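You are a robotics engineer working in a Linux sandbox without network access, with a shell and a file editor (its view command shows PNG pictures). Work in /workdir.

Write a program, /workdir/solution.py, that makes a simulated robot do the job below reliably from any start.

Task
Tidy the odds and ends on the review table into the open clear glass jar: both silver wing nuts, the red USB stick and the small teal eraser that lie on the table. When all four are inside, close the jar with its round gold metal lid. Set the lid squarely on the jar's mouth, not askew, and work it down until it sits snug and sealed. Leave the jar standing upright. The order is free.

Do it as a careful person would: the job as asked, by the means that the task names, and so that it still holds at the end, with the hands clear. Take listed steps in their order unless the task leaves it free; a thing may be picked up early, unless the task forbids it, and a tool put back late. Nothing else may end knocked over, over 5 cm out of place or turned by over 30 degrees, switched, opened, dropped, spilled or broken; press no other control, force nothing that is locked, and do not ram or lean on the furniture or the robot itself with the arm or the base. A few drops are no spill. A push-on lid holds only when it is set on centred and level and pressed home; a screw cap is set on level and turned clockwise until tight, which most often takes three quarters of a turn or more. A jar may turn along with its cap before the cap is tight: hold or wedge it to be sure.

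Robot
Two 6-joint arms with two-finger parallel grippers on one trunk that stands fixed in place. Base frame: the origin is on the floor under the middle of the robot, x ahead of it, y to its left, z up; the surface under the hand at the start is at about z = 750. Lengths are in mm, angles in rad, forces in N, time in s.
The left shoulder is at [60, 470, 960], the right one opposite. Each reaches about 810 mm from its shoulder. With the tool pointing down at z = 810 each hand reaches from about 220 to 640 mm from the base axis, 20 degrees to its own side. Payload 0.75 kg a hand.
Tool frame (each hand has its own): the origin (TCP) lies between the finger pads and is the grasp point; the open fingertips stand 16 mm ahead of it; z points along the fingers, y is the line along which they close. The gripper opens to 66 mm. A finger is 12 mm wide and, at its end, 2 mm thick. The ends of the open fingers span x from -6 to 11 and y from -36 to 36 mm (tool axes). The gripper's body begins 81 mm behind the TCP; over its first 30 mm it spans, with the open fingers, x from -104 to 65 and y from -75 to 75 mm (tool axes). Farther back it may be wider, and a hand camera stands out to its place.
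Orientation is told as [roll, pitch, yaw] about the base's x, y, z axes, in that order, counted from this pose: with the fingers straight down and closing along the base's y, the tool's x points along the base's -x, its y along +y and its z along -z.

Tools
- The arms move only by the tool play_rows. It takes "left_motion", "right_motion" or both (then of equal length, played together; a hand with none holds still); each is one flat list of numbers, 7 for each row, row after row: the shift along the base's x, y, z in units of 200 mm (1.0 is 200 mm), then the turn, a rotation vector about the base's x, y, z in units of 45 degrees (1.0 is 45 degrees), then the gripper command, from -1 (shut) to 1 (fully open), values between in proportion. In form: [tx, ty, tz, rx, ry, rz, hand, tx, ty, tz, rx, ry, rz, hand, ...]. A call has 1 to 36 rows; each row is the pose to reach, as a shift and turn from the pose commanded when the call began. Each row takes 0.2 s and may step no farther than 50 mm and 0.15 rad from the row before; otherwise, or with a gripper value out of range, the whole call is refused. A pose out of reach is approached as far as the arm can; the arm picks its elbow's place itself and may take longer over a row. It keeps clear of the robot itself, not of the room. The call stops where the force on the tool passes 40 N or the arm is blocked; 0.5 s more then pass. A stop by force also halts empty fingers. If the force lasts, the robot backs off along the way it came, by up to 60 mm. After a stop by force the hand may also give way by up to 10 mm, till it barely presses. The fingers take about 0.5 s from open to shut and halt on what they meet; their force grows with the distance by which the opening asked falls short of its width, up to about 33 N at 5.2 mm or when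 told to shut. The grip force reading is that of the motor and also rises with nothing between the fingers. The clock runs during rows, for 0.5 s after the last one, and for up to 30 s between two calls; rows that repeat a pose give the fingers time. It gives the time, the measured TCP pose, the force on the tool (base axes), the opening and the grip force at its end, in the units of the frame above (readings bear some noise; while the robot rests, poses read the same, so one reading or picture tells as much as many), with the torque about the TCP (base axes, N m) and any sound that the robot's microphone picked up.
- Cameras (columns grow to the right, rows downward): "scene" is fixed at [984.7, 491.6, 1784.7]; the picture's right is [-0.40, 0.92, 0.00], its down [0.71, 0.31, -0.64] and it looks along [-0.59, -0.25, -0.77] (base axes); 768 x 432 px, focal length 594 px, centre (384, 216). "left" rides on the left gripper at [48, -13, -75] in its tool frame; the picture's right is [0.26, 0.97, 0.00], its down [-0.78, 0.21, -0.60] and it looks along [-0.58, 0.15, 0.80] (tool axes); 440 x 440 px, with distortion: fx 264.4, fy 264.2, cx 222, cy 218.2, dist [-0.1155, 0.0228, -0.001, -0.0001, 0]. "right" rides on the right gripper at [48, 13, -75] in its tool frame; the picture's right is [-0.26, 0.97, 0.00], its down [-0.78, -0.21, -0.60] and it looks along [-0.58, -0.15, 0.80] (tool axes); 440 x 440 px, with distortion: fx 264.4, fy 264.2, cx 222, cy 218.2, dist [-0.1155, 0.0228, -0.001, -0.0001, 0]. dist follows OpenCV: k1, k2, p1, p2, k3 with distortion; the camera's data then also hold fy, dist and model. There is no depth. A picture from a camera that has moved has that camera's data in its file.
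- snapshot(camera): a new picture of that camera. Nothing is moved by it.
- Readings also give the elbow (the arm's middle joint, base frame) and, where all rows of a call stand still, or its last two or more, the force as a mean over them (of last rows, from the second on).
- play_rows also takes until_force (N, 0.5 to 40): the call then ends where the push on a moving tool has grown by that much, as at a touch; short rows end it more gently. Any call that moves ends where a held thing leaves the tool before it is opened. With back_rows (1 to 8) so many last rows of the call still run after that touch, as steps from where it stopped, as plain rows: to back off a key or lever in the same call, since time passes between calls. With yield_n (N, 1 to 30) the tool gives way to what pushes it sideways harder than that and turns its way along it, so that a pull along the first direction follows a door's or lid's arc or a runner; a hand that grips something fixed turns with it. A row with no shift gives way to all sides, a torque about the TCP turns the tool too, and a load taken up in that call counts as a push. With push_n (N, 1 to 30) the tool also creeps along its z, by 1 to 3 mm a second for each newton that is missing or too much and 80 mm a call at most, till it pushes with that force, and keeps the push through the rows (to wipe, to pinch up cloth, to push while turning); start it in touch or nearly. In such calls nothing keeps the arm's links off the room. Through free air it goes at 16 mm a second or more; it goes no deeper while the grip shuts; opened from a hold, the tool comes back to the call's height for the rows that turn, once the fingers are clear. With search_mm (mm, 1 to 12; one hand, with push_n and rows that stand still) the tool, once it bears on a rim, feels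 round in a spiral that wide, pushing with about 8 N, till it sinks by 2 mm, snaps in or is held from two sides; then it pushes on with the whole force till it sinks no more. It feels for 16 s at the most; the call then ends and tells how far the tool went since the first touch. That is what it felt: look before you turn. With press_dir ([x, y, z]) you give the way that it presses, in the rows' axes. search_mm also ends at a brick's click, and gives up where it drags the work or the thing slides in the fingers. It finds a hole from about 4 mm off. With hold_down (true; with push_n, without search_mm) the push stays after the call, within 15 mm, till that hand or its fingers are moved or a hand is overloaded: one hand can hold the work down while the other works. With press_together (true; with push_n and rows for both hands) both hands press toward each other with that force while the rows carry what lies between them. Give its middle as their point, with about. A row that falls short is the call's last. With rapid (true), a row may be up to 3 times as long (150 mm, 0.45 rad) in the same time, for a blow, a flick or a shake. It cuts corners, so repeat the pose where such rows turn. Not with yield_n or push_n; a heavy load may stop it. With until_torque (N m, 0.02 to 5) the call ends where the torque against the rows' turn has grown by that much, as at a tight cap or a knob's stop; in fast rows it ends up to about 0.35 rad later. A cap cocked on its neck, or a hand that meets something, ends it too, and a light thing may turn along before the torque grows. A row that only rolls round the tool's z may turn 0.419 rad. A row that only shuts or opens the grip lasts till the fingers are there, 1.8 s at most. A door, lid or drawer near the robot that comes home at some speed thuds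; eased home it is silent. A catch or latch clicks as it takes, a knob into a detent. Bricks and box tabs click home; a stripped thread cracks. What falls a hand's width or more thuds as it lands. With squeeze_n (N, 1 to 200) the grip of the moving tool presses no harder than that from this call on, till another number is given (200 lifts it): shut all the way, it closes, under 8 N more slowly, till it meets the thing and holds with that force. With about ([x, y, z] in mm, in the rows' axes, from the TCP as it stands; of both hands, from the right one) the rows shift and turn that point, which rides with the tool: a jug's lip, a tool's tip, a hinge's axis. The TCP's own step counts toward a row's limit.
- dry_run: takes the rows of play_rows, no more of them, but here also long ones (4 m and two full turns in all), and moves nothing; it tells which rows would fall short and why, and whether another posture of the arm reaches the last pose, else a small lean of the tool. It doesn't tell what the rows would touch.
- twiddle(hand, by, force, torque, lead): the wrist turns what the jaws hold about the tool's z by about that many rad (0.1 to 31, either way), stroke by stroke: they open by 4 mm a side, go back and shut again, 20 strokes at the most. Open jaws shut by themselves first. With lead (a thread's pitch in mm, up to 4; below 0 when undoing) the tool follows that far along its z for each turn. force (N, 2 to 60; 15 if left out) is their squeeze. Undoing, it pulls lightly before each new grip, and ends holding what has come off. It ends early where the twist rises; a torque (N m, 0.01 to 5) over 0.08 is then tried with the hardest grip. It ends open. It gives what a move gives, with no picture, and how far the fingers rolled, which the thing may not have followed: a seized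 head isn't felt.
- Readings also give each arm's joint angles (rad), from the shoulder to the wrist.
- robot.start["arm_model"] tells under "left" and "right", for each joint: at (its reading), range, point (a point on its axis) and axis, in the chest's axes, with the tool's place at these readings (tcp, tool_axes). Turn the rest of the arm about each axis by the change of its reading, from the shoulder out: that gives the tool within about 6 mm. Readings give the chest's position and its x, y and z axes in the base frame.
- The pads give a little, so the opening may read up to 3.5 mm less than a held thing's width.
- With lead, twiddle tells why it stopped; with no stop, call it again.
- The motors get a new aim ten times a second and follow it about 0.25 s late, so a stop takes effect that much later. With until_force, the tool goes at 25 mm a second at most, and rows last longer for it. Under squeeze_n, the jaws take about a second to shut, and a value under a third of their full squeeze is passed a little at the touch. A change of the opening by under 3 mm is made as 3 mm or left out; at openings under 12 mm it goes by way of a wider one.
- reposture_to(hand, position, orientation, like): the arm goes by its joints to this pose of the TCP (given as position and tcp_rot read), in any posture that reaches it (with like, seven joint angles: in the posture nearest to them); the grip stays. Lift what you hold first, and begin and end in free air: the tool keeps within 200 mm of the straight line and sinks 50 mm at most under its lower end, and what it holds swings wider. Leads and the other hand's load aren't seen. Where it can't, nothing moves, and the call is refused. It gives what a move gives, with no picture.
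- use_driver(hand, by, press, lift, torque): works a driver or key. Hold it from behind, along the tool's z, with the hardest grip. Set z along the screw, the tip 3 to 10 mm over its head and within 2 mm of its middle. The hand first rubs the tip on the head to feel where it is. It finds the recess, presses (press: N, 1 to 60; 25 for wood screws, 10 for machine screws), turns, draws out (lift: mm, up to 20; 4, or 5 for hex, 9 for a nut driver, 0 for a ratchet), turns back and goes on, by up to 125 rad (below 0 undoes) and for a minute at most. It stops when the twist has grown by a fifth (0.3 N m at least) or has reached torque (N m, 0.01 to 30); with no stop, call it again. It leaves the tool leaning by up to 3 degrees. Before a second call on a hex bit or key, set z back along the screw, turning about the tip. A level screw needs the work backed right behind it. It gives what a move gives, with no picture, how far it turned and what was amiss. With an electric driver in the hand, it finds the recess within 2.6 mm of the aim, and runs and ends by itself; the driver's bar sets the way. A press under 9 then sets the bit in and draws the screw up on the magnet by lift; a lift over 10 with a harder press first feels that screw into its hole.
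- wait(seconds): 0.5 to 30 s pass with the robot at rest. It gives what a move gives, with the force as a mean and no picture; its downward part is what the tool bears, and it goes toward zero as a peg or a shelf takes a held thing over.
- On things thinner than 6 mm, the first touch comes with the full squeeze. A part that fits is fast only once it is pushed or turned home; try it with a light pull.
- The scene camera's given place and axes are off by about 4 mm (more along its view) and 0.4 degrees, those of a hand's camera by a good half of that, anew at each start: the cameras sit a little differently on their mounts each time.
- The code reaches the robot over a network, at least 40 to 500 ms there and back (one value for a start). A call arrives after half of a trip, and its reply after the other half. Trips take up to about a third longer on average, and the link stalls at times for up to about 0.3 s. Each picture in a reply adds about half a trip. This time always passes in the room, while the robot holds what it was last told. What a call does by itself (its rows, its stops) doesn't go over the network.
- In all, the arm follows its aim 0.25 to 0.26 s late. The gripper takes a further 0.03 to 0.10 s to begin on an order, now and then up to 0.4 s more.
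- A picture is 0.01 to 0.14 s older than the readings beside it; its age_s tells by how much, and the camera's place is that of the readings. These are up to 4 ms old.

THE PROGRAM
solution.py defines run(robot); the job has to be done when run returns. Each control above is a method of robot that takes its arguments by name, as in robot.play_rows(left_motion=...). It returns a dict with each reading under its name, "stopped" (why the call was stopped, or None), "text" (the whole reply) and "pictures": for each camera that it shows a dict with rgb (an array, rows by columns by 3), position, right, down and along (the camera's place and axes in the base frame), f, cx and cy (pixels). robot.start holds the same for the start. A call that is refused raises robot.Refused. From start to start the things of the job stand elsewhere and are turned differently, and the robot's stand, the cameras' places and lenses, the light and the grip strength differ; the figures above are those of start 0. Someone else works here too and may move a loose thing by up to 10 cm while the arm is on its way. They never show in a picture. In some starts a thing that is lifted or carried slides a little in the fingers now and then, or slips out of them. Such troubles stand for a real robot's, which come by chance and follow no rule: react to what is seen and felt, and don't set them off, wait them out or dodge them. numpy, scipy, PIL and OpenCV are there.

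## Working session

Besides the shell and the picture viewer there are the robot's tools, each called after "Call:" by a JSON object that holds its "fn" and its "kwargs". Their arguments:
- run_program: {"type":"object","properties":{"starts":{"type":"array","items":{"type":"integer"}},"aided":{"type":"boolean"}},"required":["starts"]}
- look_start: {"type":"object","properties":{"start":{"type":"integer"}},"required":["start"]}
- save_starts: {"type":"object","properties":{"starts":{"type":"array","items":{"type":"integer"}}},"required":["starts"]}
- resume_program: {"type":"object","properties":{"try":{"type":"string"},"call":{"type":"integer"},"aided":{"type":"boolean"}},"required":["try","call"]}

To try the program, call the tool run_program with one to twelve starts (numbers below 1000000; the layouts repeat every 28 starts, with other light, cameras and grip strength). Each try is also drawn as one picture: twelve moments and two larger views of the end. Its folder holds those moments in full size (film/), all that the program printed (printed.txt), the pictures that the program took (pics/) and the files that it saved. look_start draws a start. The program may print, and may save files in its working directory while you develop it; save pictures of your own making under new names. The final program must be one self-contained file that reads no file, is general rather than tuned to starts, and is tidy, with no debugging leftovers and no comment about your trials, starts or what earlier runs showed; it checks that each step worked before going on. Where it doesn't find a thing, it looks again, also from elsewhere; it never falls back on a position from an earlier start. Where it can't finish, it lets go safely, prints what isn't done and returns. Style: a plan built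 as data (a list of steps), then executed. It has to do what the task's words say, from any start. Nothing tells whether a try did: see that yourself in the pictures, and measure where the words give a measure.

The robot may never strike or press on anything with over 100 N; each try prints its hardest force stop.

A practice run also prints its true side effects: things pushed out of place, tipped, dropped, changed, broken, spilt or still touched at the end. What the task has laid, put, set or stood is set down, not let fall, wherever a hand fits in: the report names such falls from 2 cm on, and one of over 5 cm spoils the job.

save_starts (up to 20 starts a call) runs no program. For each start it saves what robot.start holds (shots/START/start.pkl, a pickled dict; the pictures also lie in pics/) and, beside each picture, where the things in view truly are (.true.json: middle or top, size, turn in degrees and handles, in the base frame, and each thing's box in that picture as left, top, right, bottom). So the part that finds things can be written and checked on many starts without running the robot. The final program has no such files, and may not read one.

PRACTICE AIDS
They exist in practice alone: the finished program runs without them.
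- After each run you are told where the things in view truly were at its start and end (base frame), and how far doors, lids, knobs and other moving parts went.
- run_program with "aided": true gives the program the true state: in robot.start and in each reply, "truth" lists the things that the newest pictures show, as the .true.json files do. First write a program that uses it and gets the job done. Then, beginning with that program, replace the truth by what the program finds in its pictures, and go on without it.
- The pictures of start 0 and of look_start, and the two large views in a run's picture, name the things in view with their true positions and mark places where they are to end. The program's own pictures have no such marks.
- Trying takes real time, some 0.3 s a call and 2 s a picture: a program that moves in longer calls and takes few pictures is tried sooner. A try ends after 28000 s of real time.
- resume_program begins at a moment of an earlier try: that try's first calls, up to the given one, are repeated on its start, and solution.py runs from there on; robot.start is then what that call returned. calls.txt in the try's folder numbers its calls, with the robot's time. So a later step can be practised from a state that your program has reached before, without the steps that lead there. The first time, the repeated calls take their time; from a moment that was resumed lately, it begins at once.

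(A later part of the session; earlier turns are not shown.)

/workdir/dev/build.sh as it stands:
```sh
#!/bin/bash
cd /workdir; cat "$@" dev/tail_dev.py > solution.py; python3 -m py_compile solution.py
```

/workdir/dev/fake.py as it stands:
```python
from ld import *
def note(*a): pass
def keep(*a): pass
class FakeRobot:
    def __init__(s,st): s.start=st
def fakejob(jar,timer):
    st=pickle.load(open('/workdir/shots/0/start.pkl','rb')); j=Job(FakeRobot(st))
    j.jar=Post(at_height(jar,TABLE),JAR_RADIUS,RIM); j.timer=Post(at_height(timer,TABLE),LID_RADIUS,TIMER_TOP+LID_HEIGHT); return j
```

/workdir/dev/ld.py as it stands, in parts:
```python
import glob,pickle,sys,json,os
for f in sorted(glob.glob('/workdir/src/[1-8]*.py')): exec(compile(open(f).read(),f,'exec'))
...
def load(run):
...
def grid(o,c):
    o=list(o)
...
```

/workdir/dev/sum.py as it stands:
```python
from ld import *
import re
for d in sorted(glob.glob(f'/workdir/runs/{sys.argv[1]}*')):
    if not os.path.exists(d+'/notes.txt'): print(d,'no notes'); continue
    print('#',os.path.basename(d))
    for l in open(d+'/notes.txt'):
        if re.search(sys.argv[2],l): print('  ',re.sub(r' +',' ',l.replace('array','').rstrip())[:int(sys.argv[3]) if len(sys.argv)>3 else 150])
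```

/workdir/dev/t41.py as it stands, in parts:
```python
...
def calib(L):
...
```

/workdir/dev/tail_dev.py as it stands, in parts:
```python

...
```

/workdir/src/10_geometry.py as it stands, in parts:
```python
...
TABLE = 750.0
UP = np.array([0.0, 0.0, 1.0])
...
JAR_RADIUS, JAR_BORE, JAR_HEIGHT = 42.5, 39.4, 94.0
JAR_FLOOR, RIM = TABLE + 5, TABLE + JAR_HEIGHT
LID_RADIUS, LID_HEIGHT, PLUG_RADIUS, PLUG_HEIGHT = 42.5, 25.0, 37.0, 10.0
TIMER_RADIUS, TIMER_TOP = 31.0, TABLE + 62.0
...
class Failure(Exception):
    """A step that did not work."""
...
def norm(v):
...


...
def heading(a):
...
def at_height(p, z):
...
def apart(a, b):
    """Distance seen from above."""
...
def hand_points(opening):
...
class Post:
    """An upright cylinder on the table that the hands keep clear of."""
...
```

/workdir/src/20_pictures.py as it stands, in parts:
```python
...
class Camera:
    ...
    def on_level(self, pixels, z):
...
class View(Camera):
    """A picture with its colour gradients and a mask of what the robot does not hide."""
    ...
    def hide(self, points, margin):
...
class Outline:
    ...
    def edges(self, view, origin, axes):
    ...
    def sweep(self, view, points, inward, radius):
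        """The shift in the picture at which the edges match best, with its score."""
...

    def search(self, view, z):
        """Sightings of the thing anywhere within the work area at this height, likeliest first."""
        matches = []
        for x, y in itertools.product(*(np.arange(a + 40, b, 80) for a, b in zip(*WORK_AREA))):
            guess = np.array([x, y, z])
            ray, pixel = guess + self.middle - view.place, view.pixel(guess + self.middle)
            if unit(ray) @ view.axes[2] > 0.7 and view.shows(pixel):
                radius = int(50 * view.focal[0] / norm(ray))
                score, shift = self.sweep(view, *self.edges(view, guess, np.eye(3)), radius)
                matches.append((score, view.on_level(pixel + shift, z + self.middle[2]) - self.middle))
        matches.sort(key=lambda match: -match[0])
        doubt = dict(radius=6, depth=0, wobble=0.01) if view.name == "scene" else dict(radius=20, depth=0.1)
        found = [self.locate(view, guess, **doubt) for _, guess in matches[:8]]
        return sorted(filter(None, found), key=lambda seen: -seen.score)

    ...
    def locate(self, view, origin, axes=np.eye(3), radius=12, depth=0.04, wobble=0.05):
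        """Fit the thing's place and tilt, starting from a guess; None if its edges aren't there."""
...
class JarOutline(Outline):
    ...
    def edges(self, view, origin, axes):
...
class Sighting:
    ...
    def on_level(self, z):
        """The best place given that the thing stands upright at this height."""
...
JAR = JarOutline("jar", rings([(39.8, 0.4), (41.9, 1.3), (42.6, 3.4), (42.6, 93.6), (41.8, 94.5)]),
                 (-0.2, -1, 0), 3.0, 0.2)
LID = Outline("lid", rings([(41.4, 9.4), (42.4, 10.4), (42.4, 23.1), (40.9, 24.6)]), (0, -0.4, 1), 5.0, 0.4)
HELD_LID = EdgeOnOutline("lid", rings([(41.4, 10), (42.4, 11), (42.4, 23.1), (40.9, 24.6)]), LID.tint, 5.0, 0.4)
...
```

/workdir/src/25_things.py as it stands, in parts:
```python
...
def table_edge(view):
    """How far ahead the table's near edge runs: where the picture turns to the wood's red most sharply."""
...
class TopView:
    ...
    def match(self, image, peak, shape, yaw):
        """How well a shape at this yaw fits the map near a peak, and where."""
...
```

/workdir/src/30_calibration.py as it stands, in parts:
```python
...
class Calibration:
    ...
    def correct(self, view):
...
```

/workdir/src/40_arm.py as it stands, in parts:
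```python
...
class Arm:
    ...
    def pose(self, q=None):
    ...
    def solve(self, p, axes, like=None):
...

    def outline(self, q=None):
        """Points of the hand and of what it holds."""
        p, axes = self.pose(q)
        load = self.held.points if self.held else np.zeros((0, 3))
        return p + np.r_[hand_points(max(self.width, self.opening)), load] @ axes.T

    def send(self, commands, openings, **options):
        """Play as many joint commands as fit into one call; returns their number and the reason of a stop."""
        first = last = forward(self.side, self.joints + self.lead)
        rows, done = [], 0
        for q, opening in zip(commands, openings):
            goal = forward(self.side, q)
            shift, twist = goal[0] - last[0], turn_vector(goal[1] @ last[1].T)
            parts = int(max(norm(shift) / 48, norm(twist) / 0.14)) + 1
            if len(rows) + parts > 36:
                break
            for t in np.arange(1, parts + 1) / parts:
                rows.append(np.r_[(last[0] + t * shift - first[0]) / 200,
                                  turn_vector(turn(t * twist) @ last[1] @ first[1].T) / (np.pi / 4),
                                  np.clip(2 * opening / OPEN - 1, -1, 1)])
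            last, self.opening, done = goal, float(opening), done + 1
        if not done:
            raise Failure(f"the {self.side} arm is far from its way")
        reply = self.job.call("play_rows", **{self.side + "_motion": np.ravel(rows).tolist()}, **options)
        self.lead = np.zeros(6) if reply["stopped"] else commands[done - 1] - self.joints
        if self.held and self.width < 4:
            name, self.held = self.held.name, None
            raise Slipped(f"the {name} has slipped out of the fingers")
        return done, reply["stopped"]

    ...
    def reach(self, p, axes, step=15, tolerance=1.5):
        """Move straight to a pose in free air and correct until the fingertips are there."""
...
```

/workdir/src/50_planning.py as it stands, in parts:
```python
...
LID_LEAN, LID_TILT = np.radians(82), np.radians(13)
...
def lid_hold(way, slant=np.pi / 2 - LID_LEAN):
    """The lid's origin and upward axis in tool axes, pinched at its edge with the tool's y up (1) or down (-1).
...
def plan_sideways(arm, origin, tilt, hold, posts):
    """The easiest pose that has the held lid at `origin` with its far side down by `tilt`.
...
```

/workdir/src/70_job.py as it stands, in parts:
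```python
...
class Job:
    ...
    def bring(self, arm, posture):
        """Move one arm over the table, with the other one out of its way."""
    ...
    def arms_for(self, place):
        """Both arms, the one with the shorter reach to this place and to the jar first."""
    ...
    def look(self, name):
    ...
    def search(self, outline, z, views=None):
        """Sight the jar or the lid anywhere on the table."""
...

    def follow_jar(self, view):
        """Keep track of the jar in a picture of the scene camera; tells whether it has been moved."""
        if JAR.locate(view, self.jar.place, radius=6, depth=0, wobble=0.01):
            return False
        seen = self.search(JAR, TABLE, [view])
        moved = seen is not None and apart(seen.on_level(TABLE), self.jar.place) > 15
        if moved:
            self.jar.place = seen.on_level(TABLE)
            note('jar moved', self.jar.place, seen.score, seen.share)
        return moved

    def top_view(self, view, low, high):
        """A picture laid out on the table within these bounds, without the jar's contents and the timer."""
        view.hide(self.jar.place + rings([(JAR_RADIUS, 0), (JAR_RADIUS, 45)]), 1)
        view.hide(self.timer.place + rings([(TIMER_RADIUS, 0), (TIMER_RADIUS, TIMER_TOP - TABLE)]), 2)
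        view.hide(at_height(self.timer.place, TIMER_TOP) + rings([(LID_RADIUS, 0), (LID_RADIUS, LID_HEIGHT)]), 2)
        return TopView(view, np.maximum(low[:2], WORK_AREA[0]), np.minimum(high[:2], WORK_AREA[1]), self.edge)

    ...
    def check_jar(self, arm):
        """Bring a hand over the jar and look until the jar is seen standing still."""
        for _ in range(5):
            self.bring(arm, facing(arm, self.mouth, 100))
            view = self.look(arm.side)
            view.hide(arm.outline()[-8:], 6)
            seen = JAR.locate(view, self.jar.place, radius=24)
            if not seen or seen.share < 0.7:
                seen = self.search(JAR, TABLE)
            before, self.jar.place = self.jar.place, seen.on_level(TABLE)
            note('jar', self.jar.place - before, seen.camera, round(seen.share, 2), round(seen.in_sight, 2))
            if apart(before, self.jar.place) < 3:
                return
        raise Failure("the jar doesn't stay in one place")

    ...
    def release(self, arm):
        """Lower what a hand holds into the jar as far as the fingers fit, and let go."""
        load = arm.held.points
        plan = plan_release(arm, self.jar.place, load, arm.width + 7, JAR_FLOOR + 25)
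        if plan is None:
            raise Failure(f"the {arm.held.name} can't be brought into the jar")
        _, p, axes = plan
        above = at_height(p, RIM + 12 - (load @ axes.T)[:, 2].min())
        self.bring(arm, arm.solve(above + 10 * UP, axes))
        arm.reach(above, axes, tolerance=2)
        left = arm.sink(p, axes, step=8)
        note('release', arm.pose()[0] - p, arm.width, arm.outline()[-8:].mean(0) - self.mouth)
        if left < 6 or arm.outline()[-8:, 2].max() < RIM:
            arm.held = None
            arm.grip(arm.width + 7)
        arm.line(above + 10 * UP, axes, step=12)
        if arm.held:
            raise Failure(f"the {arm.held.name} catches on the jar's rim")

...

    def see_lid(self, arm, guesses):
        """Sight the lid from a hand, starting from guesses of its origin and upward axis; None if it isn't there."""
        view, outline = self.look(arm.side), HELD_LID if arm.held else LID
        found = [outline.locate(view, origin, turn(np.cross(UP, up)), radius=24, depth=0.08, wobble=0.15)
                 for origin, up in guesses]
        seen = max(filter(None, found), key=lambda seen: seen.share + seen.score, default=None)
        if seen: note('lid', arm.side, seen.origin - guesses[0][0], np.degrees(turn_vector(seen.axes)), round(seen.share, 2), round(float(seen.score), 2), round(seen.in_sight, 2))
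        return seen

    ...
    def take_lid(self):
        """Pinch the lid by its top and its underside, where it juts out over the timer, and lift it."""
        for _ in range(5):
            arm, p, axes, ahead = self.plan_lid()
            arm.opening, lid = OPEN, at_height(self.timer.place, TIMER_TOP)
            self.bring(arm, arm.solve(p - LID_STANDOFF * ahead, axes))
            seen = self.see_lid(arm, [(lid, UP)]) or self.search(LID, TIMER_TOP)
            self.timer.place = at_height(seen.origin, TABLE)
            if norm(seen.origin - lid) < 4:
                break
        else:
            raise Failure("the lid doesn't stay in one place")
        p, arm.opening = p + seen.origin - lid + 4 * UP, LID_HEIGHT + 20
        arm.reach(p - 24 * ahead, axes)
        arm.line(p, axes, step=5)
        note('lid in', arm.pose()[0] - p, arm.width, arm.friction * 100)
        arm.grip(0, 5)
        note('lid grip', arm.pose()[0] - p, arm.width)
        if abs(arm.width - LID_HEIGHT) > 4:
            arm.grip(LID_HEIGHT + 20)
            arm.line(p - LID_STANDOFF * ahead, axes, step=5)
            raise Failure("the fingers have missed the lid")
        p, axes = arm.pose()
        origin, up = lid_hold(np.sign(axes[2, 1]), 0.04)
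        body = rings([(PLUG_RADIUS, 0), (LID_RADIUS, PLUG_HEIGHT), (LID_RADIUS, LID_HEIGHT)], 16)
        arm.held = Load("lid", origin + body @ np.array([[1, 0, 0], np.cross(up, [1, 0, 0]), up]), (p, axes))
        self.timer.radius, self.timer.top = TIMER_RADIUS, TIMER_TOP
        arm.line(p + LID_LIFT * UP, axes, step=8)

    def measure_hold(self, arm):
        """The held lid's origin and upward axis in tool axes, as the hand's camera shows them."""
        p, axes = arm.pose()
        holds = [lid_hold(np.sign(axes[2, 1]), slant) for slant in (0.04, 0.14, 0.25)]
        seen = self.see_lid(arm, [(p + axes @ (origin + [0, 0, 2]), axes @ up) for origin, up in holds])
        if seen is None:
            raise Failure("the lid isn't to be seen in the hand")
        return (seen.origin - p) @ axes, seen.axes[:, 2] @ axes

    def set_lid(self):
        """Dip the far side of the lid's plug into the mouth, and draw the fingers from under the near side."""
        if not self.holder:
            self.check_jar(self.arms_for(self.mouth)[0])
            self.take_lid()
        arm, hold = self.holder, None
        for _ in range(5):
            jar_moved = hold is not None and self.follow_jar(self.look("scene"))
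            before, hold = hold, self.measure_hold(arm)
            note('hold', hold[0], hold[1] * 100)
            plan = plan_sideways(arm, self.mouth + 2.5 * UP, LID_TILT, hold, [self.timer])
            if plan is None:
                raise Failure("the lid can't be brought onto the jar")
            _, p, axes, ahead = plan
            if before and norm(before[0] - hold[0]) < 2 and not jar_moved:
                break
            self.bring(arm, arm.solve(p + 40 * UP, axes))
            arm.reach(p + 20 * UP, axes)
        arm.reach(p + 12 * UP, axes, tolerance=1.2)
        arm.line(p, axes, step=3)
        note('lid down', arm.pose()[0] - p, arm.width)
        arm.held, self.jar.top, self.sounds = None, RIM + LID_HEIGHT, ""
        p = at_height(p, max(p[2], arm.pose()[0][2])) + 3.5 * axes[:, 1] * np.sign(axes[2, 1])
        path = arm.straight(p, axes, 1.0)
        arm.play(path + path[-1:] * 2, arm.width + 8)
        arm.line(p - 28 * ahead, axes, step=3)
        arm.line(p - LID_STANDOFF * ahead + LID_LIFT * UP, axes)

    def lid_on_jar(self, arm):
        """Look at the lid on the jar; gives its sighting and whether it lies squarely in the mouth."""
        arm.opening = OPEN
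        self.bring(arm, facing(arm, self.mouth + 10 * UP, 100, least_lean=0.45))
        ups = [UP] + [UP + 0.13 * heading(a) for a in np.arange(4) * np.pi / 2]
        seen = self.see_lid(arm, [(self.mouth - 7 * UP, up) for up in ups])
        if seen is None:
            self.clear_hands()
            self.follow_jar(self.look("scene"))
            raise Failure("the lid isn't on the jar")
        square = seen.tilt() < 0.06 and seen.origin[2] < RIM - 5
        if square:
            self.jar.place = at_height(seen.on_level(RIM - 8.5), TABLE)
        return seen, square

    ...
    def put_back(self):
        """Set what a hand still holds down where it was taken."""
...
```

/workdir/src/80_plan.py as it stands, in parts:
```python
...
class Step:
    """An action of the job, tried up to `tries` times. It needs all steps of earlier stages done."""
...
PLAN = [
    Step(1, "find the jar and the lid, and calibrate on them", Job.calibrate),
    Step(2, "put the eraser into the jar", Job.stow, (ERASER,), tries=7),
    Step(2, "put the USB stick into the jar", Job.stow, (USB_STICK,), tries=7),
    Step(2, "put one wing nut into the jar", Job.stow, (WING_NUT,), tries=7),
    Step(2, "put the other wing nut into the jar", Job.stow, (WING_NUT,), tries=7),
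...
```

View /workdir/pics/a.png

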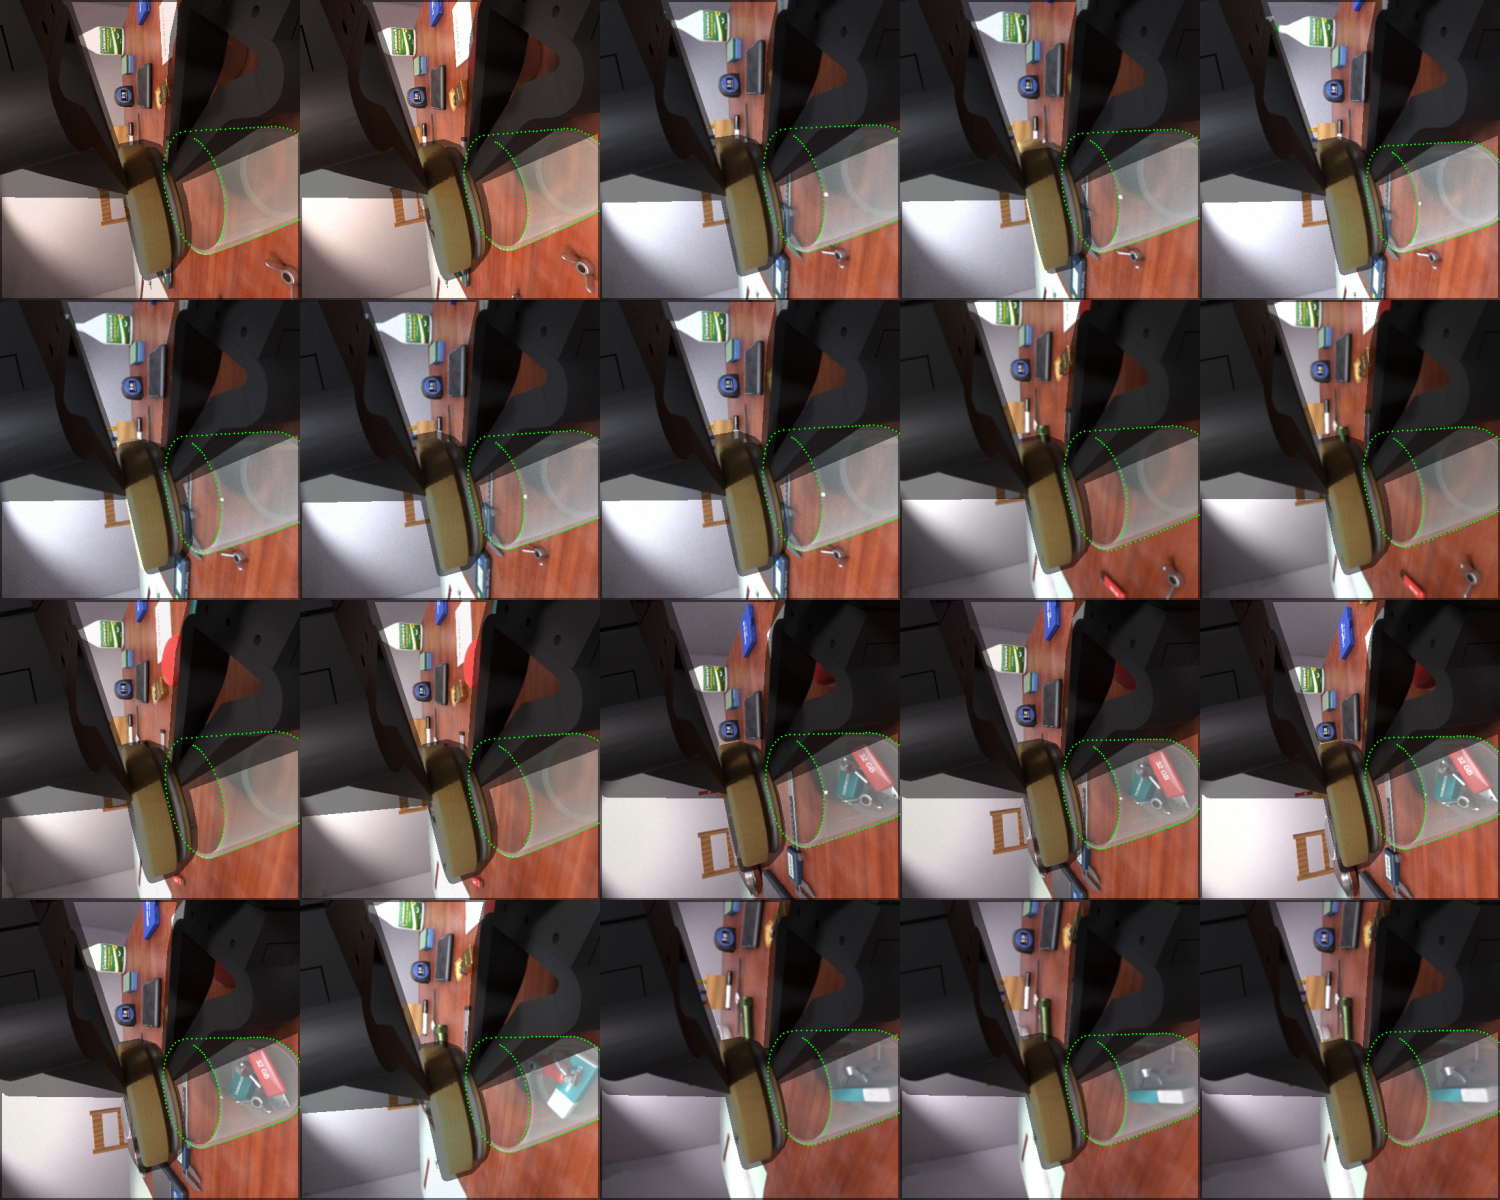

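```bash
cd /workdir/dev; cat > t57.py <<'EOF'
from ld import *
from t41 import calib
import re
class R: pass
for d in sorted(glob.glob(f'/workdir/runs/{sys.argv[1]}*')):
    run=os.path.basename(d); N=open(d+'/notes.txt').read()
    L=load(run)
    try: cal,off=calib(L)
    except Exception: continue
    c=int(re.findall(r'\[(\d+)\] misfit',N)[-1]); rows=[]
    lidon=re.findall(r'\[(\d+)\] lid down',N); lidon=int(lidon[0]) if lidon else 999
    for i,(n,kw,r) in enumerate(L):
        if i<=c or i>lidon or kw.get('camera')!='scene': continue
        j=[t for t in r.get('truth',[]) if t['name']=='glass storage jar']
        if not j: rows.append(f'{i}:hid'); continue
        jar=at_height(np.array(j[0]['centre'])+off,TABLE)
        view=View(r['pictures']['scene'],'scene'); cal.correct(view)
        s=JAR.locate(view,jar,radius=6,depth=0,wobble=0.01)
        rows.append(f'{i}:{s.share:.2f}/{s.score:.2f}/{apart(s.on_level(TABLE),jar):.0f}' if s else f'{i}:NONE')
    print(run,' '.join(rows), re.findall(r'\[\d+\] jar moved.*',N))
EOF
python3 t57.py '01[2-7]'
```

```text
012_start11 33:0.74/0.35/2 []
012_start20 33:0.96/0.53/1 []
012_start26 32:0.93/0.60/1 []
012_start34 61:0.96/0.62/1 []
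012_start38 32:0.84/0.39/1 []
012_start42 32:0.83/0.51/3 []
013_start45 32:0.86/0.48/1 33:0.87/0.48/1 37:0.86/0.48/1 55:0.84/0.48/1 59:0.86/0.48/1 76:0.86/0.49/5 80:0.81/0.49/5 97:0.86/0.49/5 101:NONE 104:0.88/0.50/4 108:0.87/0.49/4 119:0.90/0.50/5 123:0.89/0.49/5 []
013_start46 32:0.91/0.51/1 33:0.92/0.51/1 37:0.92/0.51/1 57:0.87/0.51/1 61:0.88/0.51/1 79:0.84/0.53/1 83:0.82/0.53/1 99:0.84/0.53/1 103:0.84/0.53/1 107:0.79/0.51/2 110:0.80/0.51/2 113:0.76/0.50/1 []
013_start47 32:0.91/0.45/1 33:0.90/0.46/1 37:0.89/0.46/1 47:0.90/0.46/0 51:0.92/0.46/1 68:0.93/0.46/0 72:0.90/0.46/1 75:0.90/0.46/0 78:0.90/0.46/1 82:0.89/0.46/1 85:0.92/0.46/1 88:0.89/0.46/1 92:0.87/0.46/0 109:0.92/0.47/0 113:0.89/0.47/0 132:0.92/0.47/0 136:0.94/0.47/1 []
013_start48 32:0.88/0.55/0 33:0.91/0.54/0 37:0.89/0.54/1 52:0.85/0.55/0 56:0.79/0.54/0 75:0.76/0.55/0 79:0.77/0.55/0 94:0.79/0.57/1 98:0.79/0.54/1 []
014_start46 32:0.90/0.52/1 []
014_start48 32:0.82/0.55/0 []
014_start49 32:0.91/0.52/1 []
014_start50 32:0.95/0.63/1 []
015_start50 62:0.74/0.51/0 ['[32] jar moved [474.5 -84.  750. ] 0.51352835 0.74']
016_start51 33:0.91/0.53/2 34:0.96/0.53/2 38:0.94/0.54/2 55:0.84/0.56/1 59:0.84/0.56/1 75:0.82/0.57/1 80:0.83/0.57/1 100:0.84/0.57/0 104:0.81/0.53/2 139:0.73/0.46/1 144:0.74/0.45/1 150:0.71/0.46/1 155:0.74/0.45/1 []
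016_start52 32:0.81/0.43/1 33:0.81/0.43/1 37:0.82/0.40/1 61:0.78/0.45/0 65:0.77/0.46/1 80:0.79/0.46/0 84:0.79/0.44/0 102:0.83/0.46/0 106:0.62/0.34/0 148:0.62/0.32/3 []
016_start53 62:0.87/0.56/1 63:0.84/0.56/1 67:0.91/0.57/1 86:0.86/0.58/1 90:0.88/0.57/1 135:0.84/0.58/1 139:0.88/0.58/1 184:0.86/0.57/1 188:0.86/0.57/1 233:0.86/0.57/1 237:0.86/0.57/1 282:0.86/0.57/1 286:0.86/0.57/1 333:0.86/0.57/1 337:0.89/0.57/1 341:0.86/0.57/1 386:0.85/0.58/1 390:0.86/0.57/1 435:0.84/0.57/1 439:0.86/0.58/1 455:0.88/0.57/1 459:0.90/0.57/1 ['[32] jar moved [448.9 -75.8 750. ] 0.56353784 0.92']
016_start54 32:0.94/0.48/2 33:0.91/0.48/2 37:0.91/0.48/2 54:0.78/0.45/2 58:0.78/0.45/1 74:0.73/0.43/2 78:0.75/0.44/2 94:0.74/0.43/2 98:0.75/0.43/2 133:NONE 138:NONE 143:NONE 147:NONE []
016_start55 32:0.92/0.54/1 33:0.91/0.54/1 37:0.94/0.54/1 59:0.84/0.53/1 63:0.84/0.53/1 66:0.84/0.53/2 70:0.86/0.53/1 87:0.81/0.54/1 91:0.81/0.54/1 110:0.79/0.51/2 114:0.76/0.51/2 144:NONE []
016_start56 32:0.98/0.63/1 33:0.98/0.63/1 37:0.98/0.64/1 52:0.94/0.65/1 56:0.95/0.65/1 71:0.95/0.64/1 75:0.94/0.64/1 91:0.95/0.65/1 95:0.96/0.65/1 99:0.96/0.65/1 103:0.96/0.64/1 106:0.95/0.65/1 110:0.95/0.65/1 114:0.95/0.65/1 118:0.96/0.64/1 121:0.95/0.65/1 125:0.95/0.65/1 129:0.96/0.65/1 133:0.96/0.64/1 136:0.94/0.65/1 140:0.94/0.65/1 144:0.96/0.65/1 148:0.96/0.63/1 151:0.95/0.65/1 155:0.96/0.65/1 159:0.95/0.65/1 163:0.96/0.63/1 166:0.96/0.65/1 170:0.94/0.65/1 174:0.95/0.63/1 177:0.96/0.65/1 181:0.96/0.65/1 185:0.95/0.65/1 189:0.96/0.64/1 []
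016_start57 62:0.82/0.46/1 63:0.82/0.47/1 67:0.79/0.46/1 84:0.81/0.47/0 88:0.83/0.48/1 104:0.79/0.45/1 108:0.72/0.42/1 127:0.74/0.46/1 131:NONE 169:NONE ['[32] jar moved [399.8  27.1 750. ] 0.4813816 0.79']
016_start58 32:0.76/0.48/3 33:0.76/0.48/2 37:0.79/0.48/2 52:0.75/0.50/0 56:0.75/0.50/1 77:0.70/0.47/1 81:0.71/0.47/1 105:0.73/0.49/4 109:0.74/0.49/3 144:0.62/0.41/3 []
017_start53 32:0.99/0.62/0 33:0.99/0.62/0 37:0.99/0.63/0 56:0.94/0.63/0 60:0.94/0.63/0 75:0.94/0.64/0 79:0.94/0.64/0 100:0.98/0.64/0 104:0.98/0.64/0 146:0.74/0.50/1 []
017_start56 32:0.98/0.63/1 33:0.98/0.63/1 37:0.98/0.64/1 53:0.99/0.65/1 57:0.99/0.65/1 73:0.96/0.65/1 77:0.97/0.65/1 94:0.97/0.63/1 98:0.95/0.61/2 137:0.71/0.48/2 146:0.69/0.48/2 150:0.71/0.47/2 []
017_start59 32:0.83/0.48/2 33:0.81/0.48/1 37:0.83/0.48/2 42:0.79/0.48/2 46:0.84/0.48/1 63:0.74/0.45/1 67:0.74/0.44/1 84:0.72/0.46/1 88:0.65/0.35/5 111:0.75/0.47/1 115:0.74/0.46/1 159:NONE 165:0.62/0.40/0 ['[159] jar moved [324.9  -5.9 750. ] 0.4116239 0.6']
017_start60 33:0.86/0.55/1 34:0.86/0.55/1 38:0.76/0.48/1 56:0.83/0.56/1 60:0.78/0.56/1 76:0.82/0.54/1 80:0.81/0.54/1 99:0.76/0.54/1 103:0.77/0.54/1 149:0.66/0.44/1 []
```

```bash
cd /workdir/dev; cat > t58.py <<'EOF'
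from ld import *
from t41 import calib
import re,time
rng=np.random.default_rng(0); T=[];S={10:[],15:[],25:[],50:[]}
for d in sorted(glob.glob(f'/workdir/runs/{sys.argv[1]}*')):
    run=os.path.basename(d); N=open(d+'/notes.txt').read()
    if run in('016_start53','016_start56'): continue
    L=load(run); cal,off=calib(L)
    c=int(re.findall(r'\[(\d+)\] misfit',N)[-1])
    lidon=re.findall(r'\[(\d+)\] lid down',N); lidon=int(lidon[0]) if lidon else 999
    for i,(n,kw,r) in enumerate(L):
        if i<=c or i>lidon or kw.get('camera')!='scene': continue
        j=[t for t in r.get('truth',[]) if t['name']=='glass storage jar']
        if not j: continue
        jar=at_height(np.array(j[0]['centre'])+off,TABLE)
        view=View(r['pictures']['scene'],'scene'); cal.correct(view)
        sc=lambda p,R: JAR.sweep(view,*JAR.edges(view,p,np.eye(3)),R)[0]
        t=sc(jar,2); s=JAR.locate(view,jar,radius=6,depth=0,wobble=0.01)
        T.append(t)
        for D in S: S[D]+= [sc(jar+D*heading(a),2)/t for a in rng.uniform(0,6.3,3)]
        if not s or t<0.36:
            t0=time.time(); f=JAR.search(view,TABLE)
            print(run,i,f'{t:.2f}',bool(s),[(round(apart(x.on_level(TABLE),jar)),round(float(x.score),2),round(x.share,2)) for x in f[:3]],f'{time.time()-t0:.1f}s')
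print('true',np.percentile(T,[0,5,25,50]))
for D in S: print(D,np.percentile(S[D],[5,50,90,99,100]))
EOF
python3 t58.py '01[3-7]'
```

```text
013_start45 101 0.18 False [] 0.5s
016_start52 106 0.34 True [(1, 0.34, np.float64(0.61)), (0, 0.33, np.float64(0.61))] 0.4s
016_start52 148 0.31 True [] 0.5s
016_start54 133 0.32 False [] 0.4s
016_start54 138 0.33 False [] 0.5s
016_start54 143 0.32 False [] 0.5s
016_start54 147 0.34 False [] 0.5s
016_start55 144 0.31 False [] 0.4s
016_start57 131 0.22 False [] 0.5s
016_start57 169 0.33 False [] 0.4s
017_start59 88 0.35 True [(179, 0.52, np.float64(0.62)), (179, 0.51, np.float64(0.63))] 0.4s
017_start59 159 0.37 False [(19, 0.41, np.float64(0.6))] 0.4s
true [0.18 0.34 0.46 0.48]
10 [0.44 0.75 0.93 1.   1.14]
15 [0.24 0.43 0.7  0.84 0.94]
25 [0.14 0.27 0.46 0.72 1.16]
50 [0.06 0.15 0.31 0.63 0.85]
```

```bash
cd /workdir; python3 - <<'EOF'
p='src/70_job.py'; s=open(p).read()
a=s.index('    def follow_jar(self, view):'); b=s.index('    def top_view(self')
s=s[:a]+'''    def follow_jar(self, view):
        """Keep track of the jar in a picture of the scene camera; tells whether it has been moved."""
        unmoved = JAR.match(view, self.jar.place)
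        seen = self.search(JAR, TABLE, [view]) if unmoved < 0.45 else None
        moved = seen is not None and seen.score > 1.4 * unmoved and apart(seen.on_level(TABLE), self.jar.place) > 10
        if moved:
            self.jar.place = seen.on_level(TABLE)
            note('jar moved', self.jar.place, seen.score, seen.share, unmoved)
        return moved

'''+s[b:]
s=s.replace('''    def see_lid(self, arm, guesses):
        """Sight the lid from a hand, starting from guesses of its origin and upward axis; None if it isn't there."""
        view, outline = self.look(arm.side), HELD_LID if arm.held else LID
''','''    def see_lid(self, view, guesses):
        """Sight the lid from a hand, starting from guesses of its origin and upward axis; None if it isn't there."""
        outline = HELD_LID if self.holder else LID
''')
s=s.replace("if seen: note('lid', arm.side,","if seen: note('lid', view.name,")
s=s.replace("self.see_lid(arm, [(lid, UP)])","self.see_lid(self.look(arm.side), [(lid, UP)])")
a=s.index('    def measure_hold(self, arm):'); b=s.index("        arm.reach(p + 12 * UP, axes, tolerance=1.2)")
s=s[:a]+'''    def measure_hold(self, arm, view):
        """The held lid's origin and upward axis in tool axes, as the hand's camera shows them."""
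        p, axes = arm.pose()
        holds = [lid_hold(np.sign(axes[2, 1]), slant) for slant in (0.04, 0.14, 0.25)]
        seen = self.see_lid(view, [(p + axes @ (origin + [0, 0, 2]), axes @ up) for origin, up in holds])
        if seen is None:
            raise Failure("the lid isn't to be seen in the hand")
        return (seen.origin - p) @ axes, seen.axes[:, 2] @ axes

    def jar_is_below(self, arm, view):
        """Whether the hand that holds the lid, or else the scene camera, sees the jar where it was."""
        view.hide(arm.load_outline(), 6)
        seen = JAR.locate(view, self.jar.place, radius=24)
        note('below', seen and (seen.on_level(TABLE) - self.jar.place, round(seen.share, 2)))
        if seen and seen.share > 0.8:
            return apart(seen.on_level(TABLE), self.jar.place) < 8
        return JAR.match(self.look("scene"), self.jar.place) > 0.3

    def set_lid(self):
        """Dip the far side of the lid's plug into the mouth, and draw the fingers from under the near side."""
        if not self.holder:
            self.check_jar(self.arms_for(self.mouth)[0])
            self.take_lid()
        arm, hold = self.holder, None
        for _ in range(5):
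            view = self.look(arm.side)
            before, hold = hold, self.measure_hold(arm, view)
            note('hold', hold[0], hold[1] * 100)
            plan = plan_sideways(arm, self.mouth + 2.5 * UP, LID_TILT, hold, [self.timer])
            if plan is None:
                raise Failure("the lid can't be brought onto the jar")
            _, p, axes, ahead = plan
            if before and norm(before[0] - hold[0]) < 2:
                break
            self.bring(arm, arm.solve(p + 40 * UP, axes))
            arm.reach(p + 20 * UP, axes)
        if not self.jar_is_below(arm, view):
            self.put_back()
            raise Failure("the jar has been moved")
'''+s[b:]
s=s.replace('''        ups = [UP] + [UP + 0.13 * heading(a) for a in np.arange(4) * np.pi / 2]
        seen = self.see_lid(arm, [(self.mouth - 7 * UP, up) for up in ups])
''','''        view, sides = self.look(arm.side), [heading(a) for a in np.arange(6) * np.pi / 3]
        seen = (self.see_lid(view, [(self.mouth - 7 * UP, UP + 0.13 * side) for side in [0] + sides[::2]])
                or self.see_lid(view, [(self.mouth - 12 * side, UP + 0.45 * side) for side in sides]))
''')
s=s.replace("view.hide(arm.outline()[-8:], 6)","view.hide(arm.load_outline(), 6)")
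s=s.replace("arm.outline()[-8:].mean(0)","arm.load_outline().mean(0)").replace("arm.outline()[-8:, 2].max()","arm.load_outline()[:, 2].max()")
open(p,'w').write(s)
p='src/40_arm.py'; s=open(p).read()
a=s.index('    def outline(self, q=None):'); b=s.index('    def send(self')
s=s[:a]+'''    def load_outline(self, q=None):
        p, axes = self.pose(q)
        return p + self.held.points @ axes.T if self.held else np.zeros((0, 3))

    def outline(self, q=None):
        """Points of the hand and of what it holds."""
        p, axes = self.pose(q)
        return np.r_[p + hand_points(max(self.width, self.opening)) @ axes.T, self.load_outline(q)]

'''+s[b:]
open(p,'w').write(s)
p='src/20_pictures.py'; s=open(p).read()
s=s.replace('''    def search(self, view, z):
        """Sightings''','''    def match(self, view, origin):
        """How well the picture shows the thing standing upright at just this place."""
        return self.sweep(view, *self.edges(view, origin, np.eye(3)), 2)[0]

    def search(self, view, z):
        """Sightings''')
open(p,'w').write(s)
EOF
grep -n "outline()" src/*.py; cd dev; python3 sum.py 017 'hold|near eraser|lid down|push' 130 | head -70; cat t52.py | head -40
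```

```text
src/70_job.py:167:            view.hide(arm.load_outline(), 6)
src/70_job.py:308:        note('release', arm.pose()[0] - p, arm.width, arm.load_outline().mean(0) - self.mouth)
src/70_job.py:309:        if left < 6 or arm.load_outline()[:, 2].max() < RIM:
src/70_job.py:395:        view.hide(arm.load_outline(), 6)
# 017_start53
   [35] near eraser [ 432.3 -252.1] [(([ 434., -255.]), 123, 0.94, 0.68, 0.08, 1, 1)]
   [38] near eraser [ 434. -255.] [(([ 434.8, -256.9]), 123, 0.75, 0.81, 0.13, 1, 1)]
   [122] near eraser [478.3 -66.2] []
   [125] near eraser [354.7 9.6] []
   [127] near eraser [478.3 85.4] []
   [141] hold [ 2.1 -10.5 47.6] [ -0.2 99.2 -12.3]
   [147] hold [ 2.4 -9.3 46.2] [ 0.2 99.6 -9. ]
   [154] lid down [-0.8 0.1 -0.4] 24.4
   [171] push 3 [ 3. -1.9 6.1] [-0.1 -1.7 1.8] snap
# 017_start56
   [35] near eraser [ 492.6 -412.7] [(([ 496.3, -409.3]), -3, 0.96, 0.67, 0.13, 1, 1)]
   [38] near eraser [ 496.3 -409.3] [(([ 495.8, -410.1]), -6, 0.96, 0.75, 0.12, 1, 1)]
   [115] near eraser [491.9 -41.7] []
   [118] near eraser [368.4 34.1] []
   [120] near eraser [491.9 109.8] []
   [134] hold [ 1.9 -10.8 47.8] [ 1. 99.2 -12.2]
   [138] hold [ 2.3 -8.7 47.2] [ 0.2 99.6 -9. ]
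   [147] hold [ 2. -10.7 47.7] [ 1.4 99.3 -11.7]
   [151] hold [ 2. -10.1 48.5] [ 1.4 99.3 -11.9]
   [153] lid down [-1.1 -0.4 -1. ] 24.5
   [170] push 3 [ 3.1 -3.9 5.1] [-0.4 0.6 1. ] snap
# 017_start59
   [35] near eraser [ 388.9 -352.5] [(([ 389.7, -349.3]), -3, 0.96, 0.7, 0.1, 1, 1)]
   [38] near eraser [ 389.7 -349.3] []
   [40] near eraser [ 389.7 -349.3] []
   [44] near eraser [ 338. -267.1] [(([ 336.4, -271.7]), -3, 0.95, 0.51, 0.14, 1, 1)]
   [47] near eraser [ 336.4 -271.7] [(([ 336.6, -271.8]), -3, 0.95, 0.74, 0.1, 1, 1)]
   [135] near eraser [375.1 -67.3] []
   [138] near eraser [251.6 8.4] []
   [140] near eraser [375.1 84.2] []
   [156] hold [ 4.1 -8.2 48.6] [ 0.7 99.2 -12.8]
   [160] hold [ 4.2 -7.8 48.8] [ 0.4 99.2 -13. ]
   [166] hold [ 3.9 -7.5 48.7] [ 0.6 99.2 -12.8]
   [171] lid down [ 0.5 -2.3 0.6] 24.4
# 017_start60
   [36] near eraser [ 497. -247.8] [(([ 496.7, -244.5]), 210, 0.93, 0.76, 0.1, 1, 1)]
   [39] near eraser [ 496.7 -244.5] [(([ 497.6, -245. ]), 213, 0.79, 0.89, 0.16, 1, 1)]
   [126] near eraser [ 388.6 -156.7] []
   [128] near eraser [265. -81.] []
   [130] near eraser [388.6 -5.2] []
   [146] hold [ 2.3 -9.9 47.4] [ 0.1 99.7 -7.8]
   [150] hold [ 2.2 -10.2 47.3] [ 0.3 99.7 -7.7]
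   [152] lid down [-1.1 1.2 0.3] 24.3
   [163] push 3 [-5.7 -5.6 3.6] [-0.8 -1.8 1.6]
   [164] push 3 [ 0.6 0.3 12.4] [-0.7 -1.8 1.4]
   [165] push 3 [-2.8 -4.2 15. ] [-1.1 -2.6 0.6] snap
from fake import *
for d in range(640,830,15):
    j=fakejob(SHOULDER['left'][:2]+d*heading(-.9)[:2],(500,-500)); a=j.arms['left']
    f=facing(a,j.mouth,100); out=[]
    for k in (ERASER,USB_STICK,WING_NUT):
        th=Thing(k,np.array([400,300,TABLE]),0.3,1,1); _,spot,A=plan_grasp(a,th,[]); p=tip_down(spot,A,k.opening)
        r=plan_release(a,j.jar.place,(th.corners()-p)@A,k.size[1]+7,JAR_FLOOR+25)
        out.append(r and (round(float(np.degrees(np.arccos(-r[2][2,2])))),round(float((r[1]+((th.corners()-p)@A)@r[2].T)[:,2].min()-JAR_FLOOR))))
    pl=SHOULDER['left']+d*heading(-.9); pl[2]=TABLE
    print(d,f is not None and round(float(np.degrees(np.arccos(-a.pose(f)[1][2,2])))),out,'look',facing(a,pl,135) is not None,'grasp',[plan_grasp(a,Thing(WING_NUT,pl,y,1,1),[]) is not None for y in (-.9,0,.67)])
```

```bash
cd /workdir/dev; cat > mkresume.py <<'EOF'
# mkresume.py RUN CALL FIRSTSTEP [lidon] -> xr.py
from ld import *
from t41 import calib
L=load(sys.argv[1]); call=int(sys.argv[2]); cal,off=calib(L)
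def last(name):
    for n,kw,r in reversed(L[:call+1]):
        t=[t for t in r.get('truth',[]) if t['name']==name]
        if t: return at_height(np.array(t[0]['centre'])+off,TABLE)
edge=None
for n,kw,r in L[1:]:
    if kw.get('camera')=='scene':
        v=View(r['pictures']['scene'],'scene'); cal.correct(v); edge=table_edge(v); break
lidon=len(sys.argv)>4
open('xr.py','w').write(f'''
def restore(self):
    c = self.calibration
    c.error = {{k: np.array(v) for k, v in { {k:v.tolist() for k,v in cal.error.items()} }.items()}}
    c.mount_shifts = {{k: [np.array(x) for x in v] for k, v in { {k:[x.tolist() for x in v] for k,v in cal.mount_shifts.items()} }.items()}}
    c.landmarks = [np.array(x) for x in {[x.tolist() for x in cal.landmarks]}]
    keep('cal', (c.error, c.mount_shifts, c.landmarks))
    self.jar = Post(np.array({last('glass storage jar').tolist()}), JAR_RADIUS, RIM + {25 if lidon else 0})
    self.timer = Post(np.array({last('kitchen timer').tolist()}), {'TIMER_RADIUS, TIMER_TOP' if lidon else 'LID_RADIUS, TIMER_TOP + LID_HEIGHT'})
    self.edge = {edge}
    for arm in self.arms.values(): arm.opening = arm.width
PLAN[:] = [Step(1, 'restore', restore)] + PLAN[{sys.argv[3]}:]
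''')
EOF
python3 mkresume.py 017_start59 174 7 lidon; cd ..; dev/build.sh src/[1-8]*.py dev/xr.py; sed -n '170,180p' runs/017_start59/calls.txt | cut -c1-150
```

```text
170 328.4 s play_rows
171 330.3 s play_rows
172 332.3 s play_rows
173 335.2 s play_rows
174 337.0 s play_rows
175 338.3 s play_rows
176 340.6 s reposture_to
177 341.9 s play_rows
178 342.0 s snapshot
179 346.7 s play_rows
180 346.8 s snapshot
```

Call:
{"fn": "resume_program", "kwargs": {"try": "017_start59", "call": 174, "aided": true}}

```text
start 59: the program ran to its end; ended at 593 s after 167 calls; force stops 0; side effects: none; picture: runs/018_start59/film.png
truly, at the start (base frame, mm): wing nut middle [451.0, 167.0, 760.0], turned -40.0 degrees; glass storage jar middle [341.0, 7.0, 797.0], turned -32.0 degrees; wing nut middle [462.0, 241.0, 760.0], turned 102.0 degrees; usb stick middle [354.0, 345.0, 754.0], turned -73.0 degrees; eraser middle [392.0, -350.0, 756.0], turned -3.0 degrees; lid middle [470.0, -120.0, 825.0], turned -90.0 degrees; dial middle [470.0, -120.0, 798.0], turned to 0.0 degrees (shut 0.0, open 355.0); kitchen timer middle [470.0, -120.0, 767.0], turned -90.0 degrees
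truly, at the end (base frame, mm): wing nut middle [353.0, 15.0, 776.0], turned -51.0 degrees; glass storage jar middle [350.0, 19.0, 797.0], turned -25.0 degrees; wing nut middle [351.0, 15.0, 786.0], turned 98.0 degrees; usb stick middle [333.0, 17.0, 769.0], turned -87.0 degrees; eraser middle [356.0, 18.0, 761.0], turned 46.0 degrees; rubber stamp middle [630.0, -380.0, 785.0], turned -90.0 degrees
truly, parts that move: dial turns from 0 (shut) to 355 (open) degrees: 0 at the start, 0 to 0 on the way, 0 at the end; calliper slider slides from 0 (shut) to 145 (open) mm: 12 at the start, 12 to 12 on the way, 12 at the end; ink pad lid turns from 0 (shut) to 150 (open) degrees: -0 at the start, -0 to -0 on the way, -0 at the end; tare button slides from 0 (shut) to 2 (open) mm: -0 at the start, -0 to -0 on the way, -0 at the end; scale power button slides from 0 (shut) to 2 (open) mm: -0 at the start, -0 to -0 on the way, -0 at the end; small carton lid turns from 0 (shut) to 150 (open) degrees: -0 at the start, -0 to -0 on the way, -0 at the end
Trying to square the lid in the jar's mouth: the lid stays askew.
Trying to square the lid in the jar's mouth: the lid stays askew.
Trying to square the lid in the jar's mouth: the lid stays askew.
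Trying to square the lid in the jar's mouth: the left hand doesn't get to [310. -59. 869.].
Trying to square the lid in the jar's mouth: the lid stays askew.
Not done: square the lid in the jar's mouth; press the lid home.
```

```bash
cd /workdir/dev; python3 sum.py 018 '.' 170 | head -50; python3 - <<'EOF'
from ld import *
L=load('018_start59')
for i,(n,kw,r) in enumerate(L):
    if n=='snapshot': print(i,kw['camera'],[ (t['name'][:3],t['centre'],t.get('tilt')) for t in r.get('truth',[]) if t['name'] in('lid','glass storage jar')])
EOF
```

```text
# 018_start59
   [0] == restore
   [0] == square the lid in the jar's mouth
   [5] lid left [ 3.9 -12.4 -1.4] [-25.2 14.9 0.1] 0.99 0.65 0.95
   [9] nudge [-0.5 -0.9 0. ] 26.78 [-4.1 -0.9 3.9]
   [12] lid left [16.7 2.5 -1.8] [-18.8 8.1 -0.5] 0.98 0.65 1.0
   [19] nudge [-0.4 -0.9 0. ] 17.29 [ 0.1 0.3 -3.3]
   [22] lid left [16.5 2.3 -1.8] [-19.1 8.1 -0.6] 0.94 0.69 1.0
   [28] nudge [-0.4 -0.9 0. ] 17.11 [-0.1 1.3 -1.2]
   [31] lid left [16.5 2.7 -2.2] [-18.8 8.1 -0.6] 0.95 0.68 1.0
   [37] nudge [-0.4 -0.9 0. ] 17.28 [ 0.7 -1.8 -1.9]
   [38] !! the lid stays askew
   [38] == square the lid in the jar's mouth
   [40] lid left [4.7 2.5 4.7] [-18.6 8.2 1.1] 0.95 0.46 1.0
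   [47] nudge [-0.4 -0.9 0. ] 17.35 [-0.8 -2.3 3.1]
   [50] lid left [5.1 2.7 5. ] [-17.9 7.6 1. ] 0.66 0.46 1.0
   [54] nudge [-0.4 -0.9 0. ] 17.75 [ 0.4 -0.1 3.6]
   [57] lid left [4.9 2.9 5. ] [-17.9 7.4 1. ] 0.7 0.44 1.0
   [64] nudge [-0.4 -0.9 0. ] 17.66 [ 1.1 -1. -2.7]
   [67] lid left [4.8 2.8 5. ] [-18.6 8.3 1.1] 0.98 0.45 1.0
   [73] nudge [-0.4 -0.9 0. ] 17.58 [ 0.8 -1.4 2.7]
   [74] !! the lid stays askew
   [74] == square the lid in the jar's mouth
   [76] lid left [5.8 4.8 4. ] [-16.8 6.8 0.9] 0.98 0.47 1.0
   [83] nudge [-0.4 -0.9 0. ] 19.57 [-0. -1.2 6.3]
   [86] lid left [5.7 5.1 4. ] [-16.5 6.9 0.9] 0.96 0.45 1.0
   [91] nudge [-0.4 -0.9 0. ] 19.63 [ 1.4 -2.3 0.2]
   [94] lid left [5.9 4.8 4.2] [-16.7 6.8 0.9] 0.98 0.46 1.0
   [101] nudge [-0.4 -0.9 0. ] 19.62 [ 0.5 -4. 7.2]
   [104] lid left [6.2 4.9 4.1] [-16.8 6.7 0.9] 0.95 0.5 1.0
   [110] nudge [-0.4 -0.9 0. ] 19.86 [ 0.9 -0.6 10. ]
   [111] !! the lid stays askew
   [111] == square the lid in the jar's mouth
   [113] lid left [6.1 4.8 4.2] [-16.8 6.9 0.9] 0.96 0.48 1.0
   [124] !! the left hand doesn't get to [310. -59. 869.]
   [124] == square the lid in the jar's mouth
   [126] lid left [6.2 4.9 4. ] [-16.8 6.7 0.9] 0.96 0.48 1.0
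   [130] nudge [-0.4 -0.9 0. ] 19.95 [-1.8 -1.8 5.8]
   [133] lid left [6.1 4.9 3.9] [-16.7 6.8 0.9] 0.96 0.47 1.0
   [143] nudge [-0.4 -0.9 0. ] 19.82 [-1.1 -1.5 2.6]
   [146] lid left [6.3 4.8 4. ] [-16.7 6.8 0.9] 0.97 0.46 1.0
   [151] nudge [-0.4 -0.9 0. ] 19.89 [ 1.6 -0.6 0.2]
   [154] lid left [5.8 4.8 4.1] [-16.7 6.8 0.9] 0.96 0.43 1.0
   [165] nudge [-0.4 -0.9 0. ] 19.5 [-2.3 -0.1 -0.2]
   [166] !! the lid stays askew
   [166] == set down what is held
   [166] == set down what is held
   [166] == take the hands clear
   [167] cpu 10.57
5 left [('gla', [341.0, 7.0, 797.0], 0), ('lid', [336.0, 0.0, 854.0], 29)]
12 left [('gla', [350.0, 19.0, 797.0], 0), ('lid', [348.0, 13.0, 854.0], 20)]
22 left [('gla', [350.0, 19.0, 797.0], 0), ('lid', [348.0, 13.0, 854.0], 20)]
31 left [('gla', [350.0, 19.0, 797.0], 0), ('lid', [348.0, 13.0, 854.0], 20)]
40 left [('gla', [350.0, 19.0, 797.0], 0), ('lid', [348.0, 13.0, 854.0], 20)]
50 left [('gla', [350.0, 19.0, 797.0], 0), ('lid', [348.0, 13.0, 854.0], 20)]
57 left [('gla', [350.0, 19.0, 797.0], 0), ('lid', [348.0, 13.0, 854.0], 20)]
67 left [('gla', [350.0, 19.0, 797.0], 0), ('lid', [348.0, 13.0, 854.0], 20)]
76 left [('gla', [350.0, 19.0, 797.0], 0), ('lid', [349.0, 15.0, 853.0], 18)]
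86 left [('gla', [350.0, 19.0, 797.0], 0), ('lid', [349.0, 15.0, 853.0], 18)]
94 left [('gla', [350.0, 19.0, 797.0], 0), ('lid', [349.0, 15.0, 853.0], 18)]
104 left [('gla', [350.0, 19.0, 797.0], 0), ('lid', [349.0, 15.0, 853.0], 18)]
113 left [('gla', [350.0, 19.0, 797.0], 0), ('lid', [349.0, 15.0, 853.0], 18)]
126 left [('gla', [350.0, 19.0, 797.0], 0), ('lid', [349.0, 15.0, 853.0], 18)]
133 left [('gla', [350.0, 19.0, 797.0], 0), ('lid', [349.0, 15.0, 853.0], 18)]
146 left [('gla', [350.0, 19.0, 797.0], 0), ('lid', [349.0, 15.0, 853.0], 18)]
154 left [('gla', [350.0, 19.0, 797.0], 0), ('lid', [349.0, 15.0, 853.0], 18)]
```

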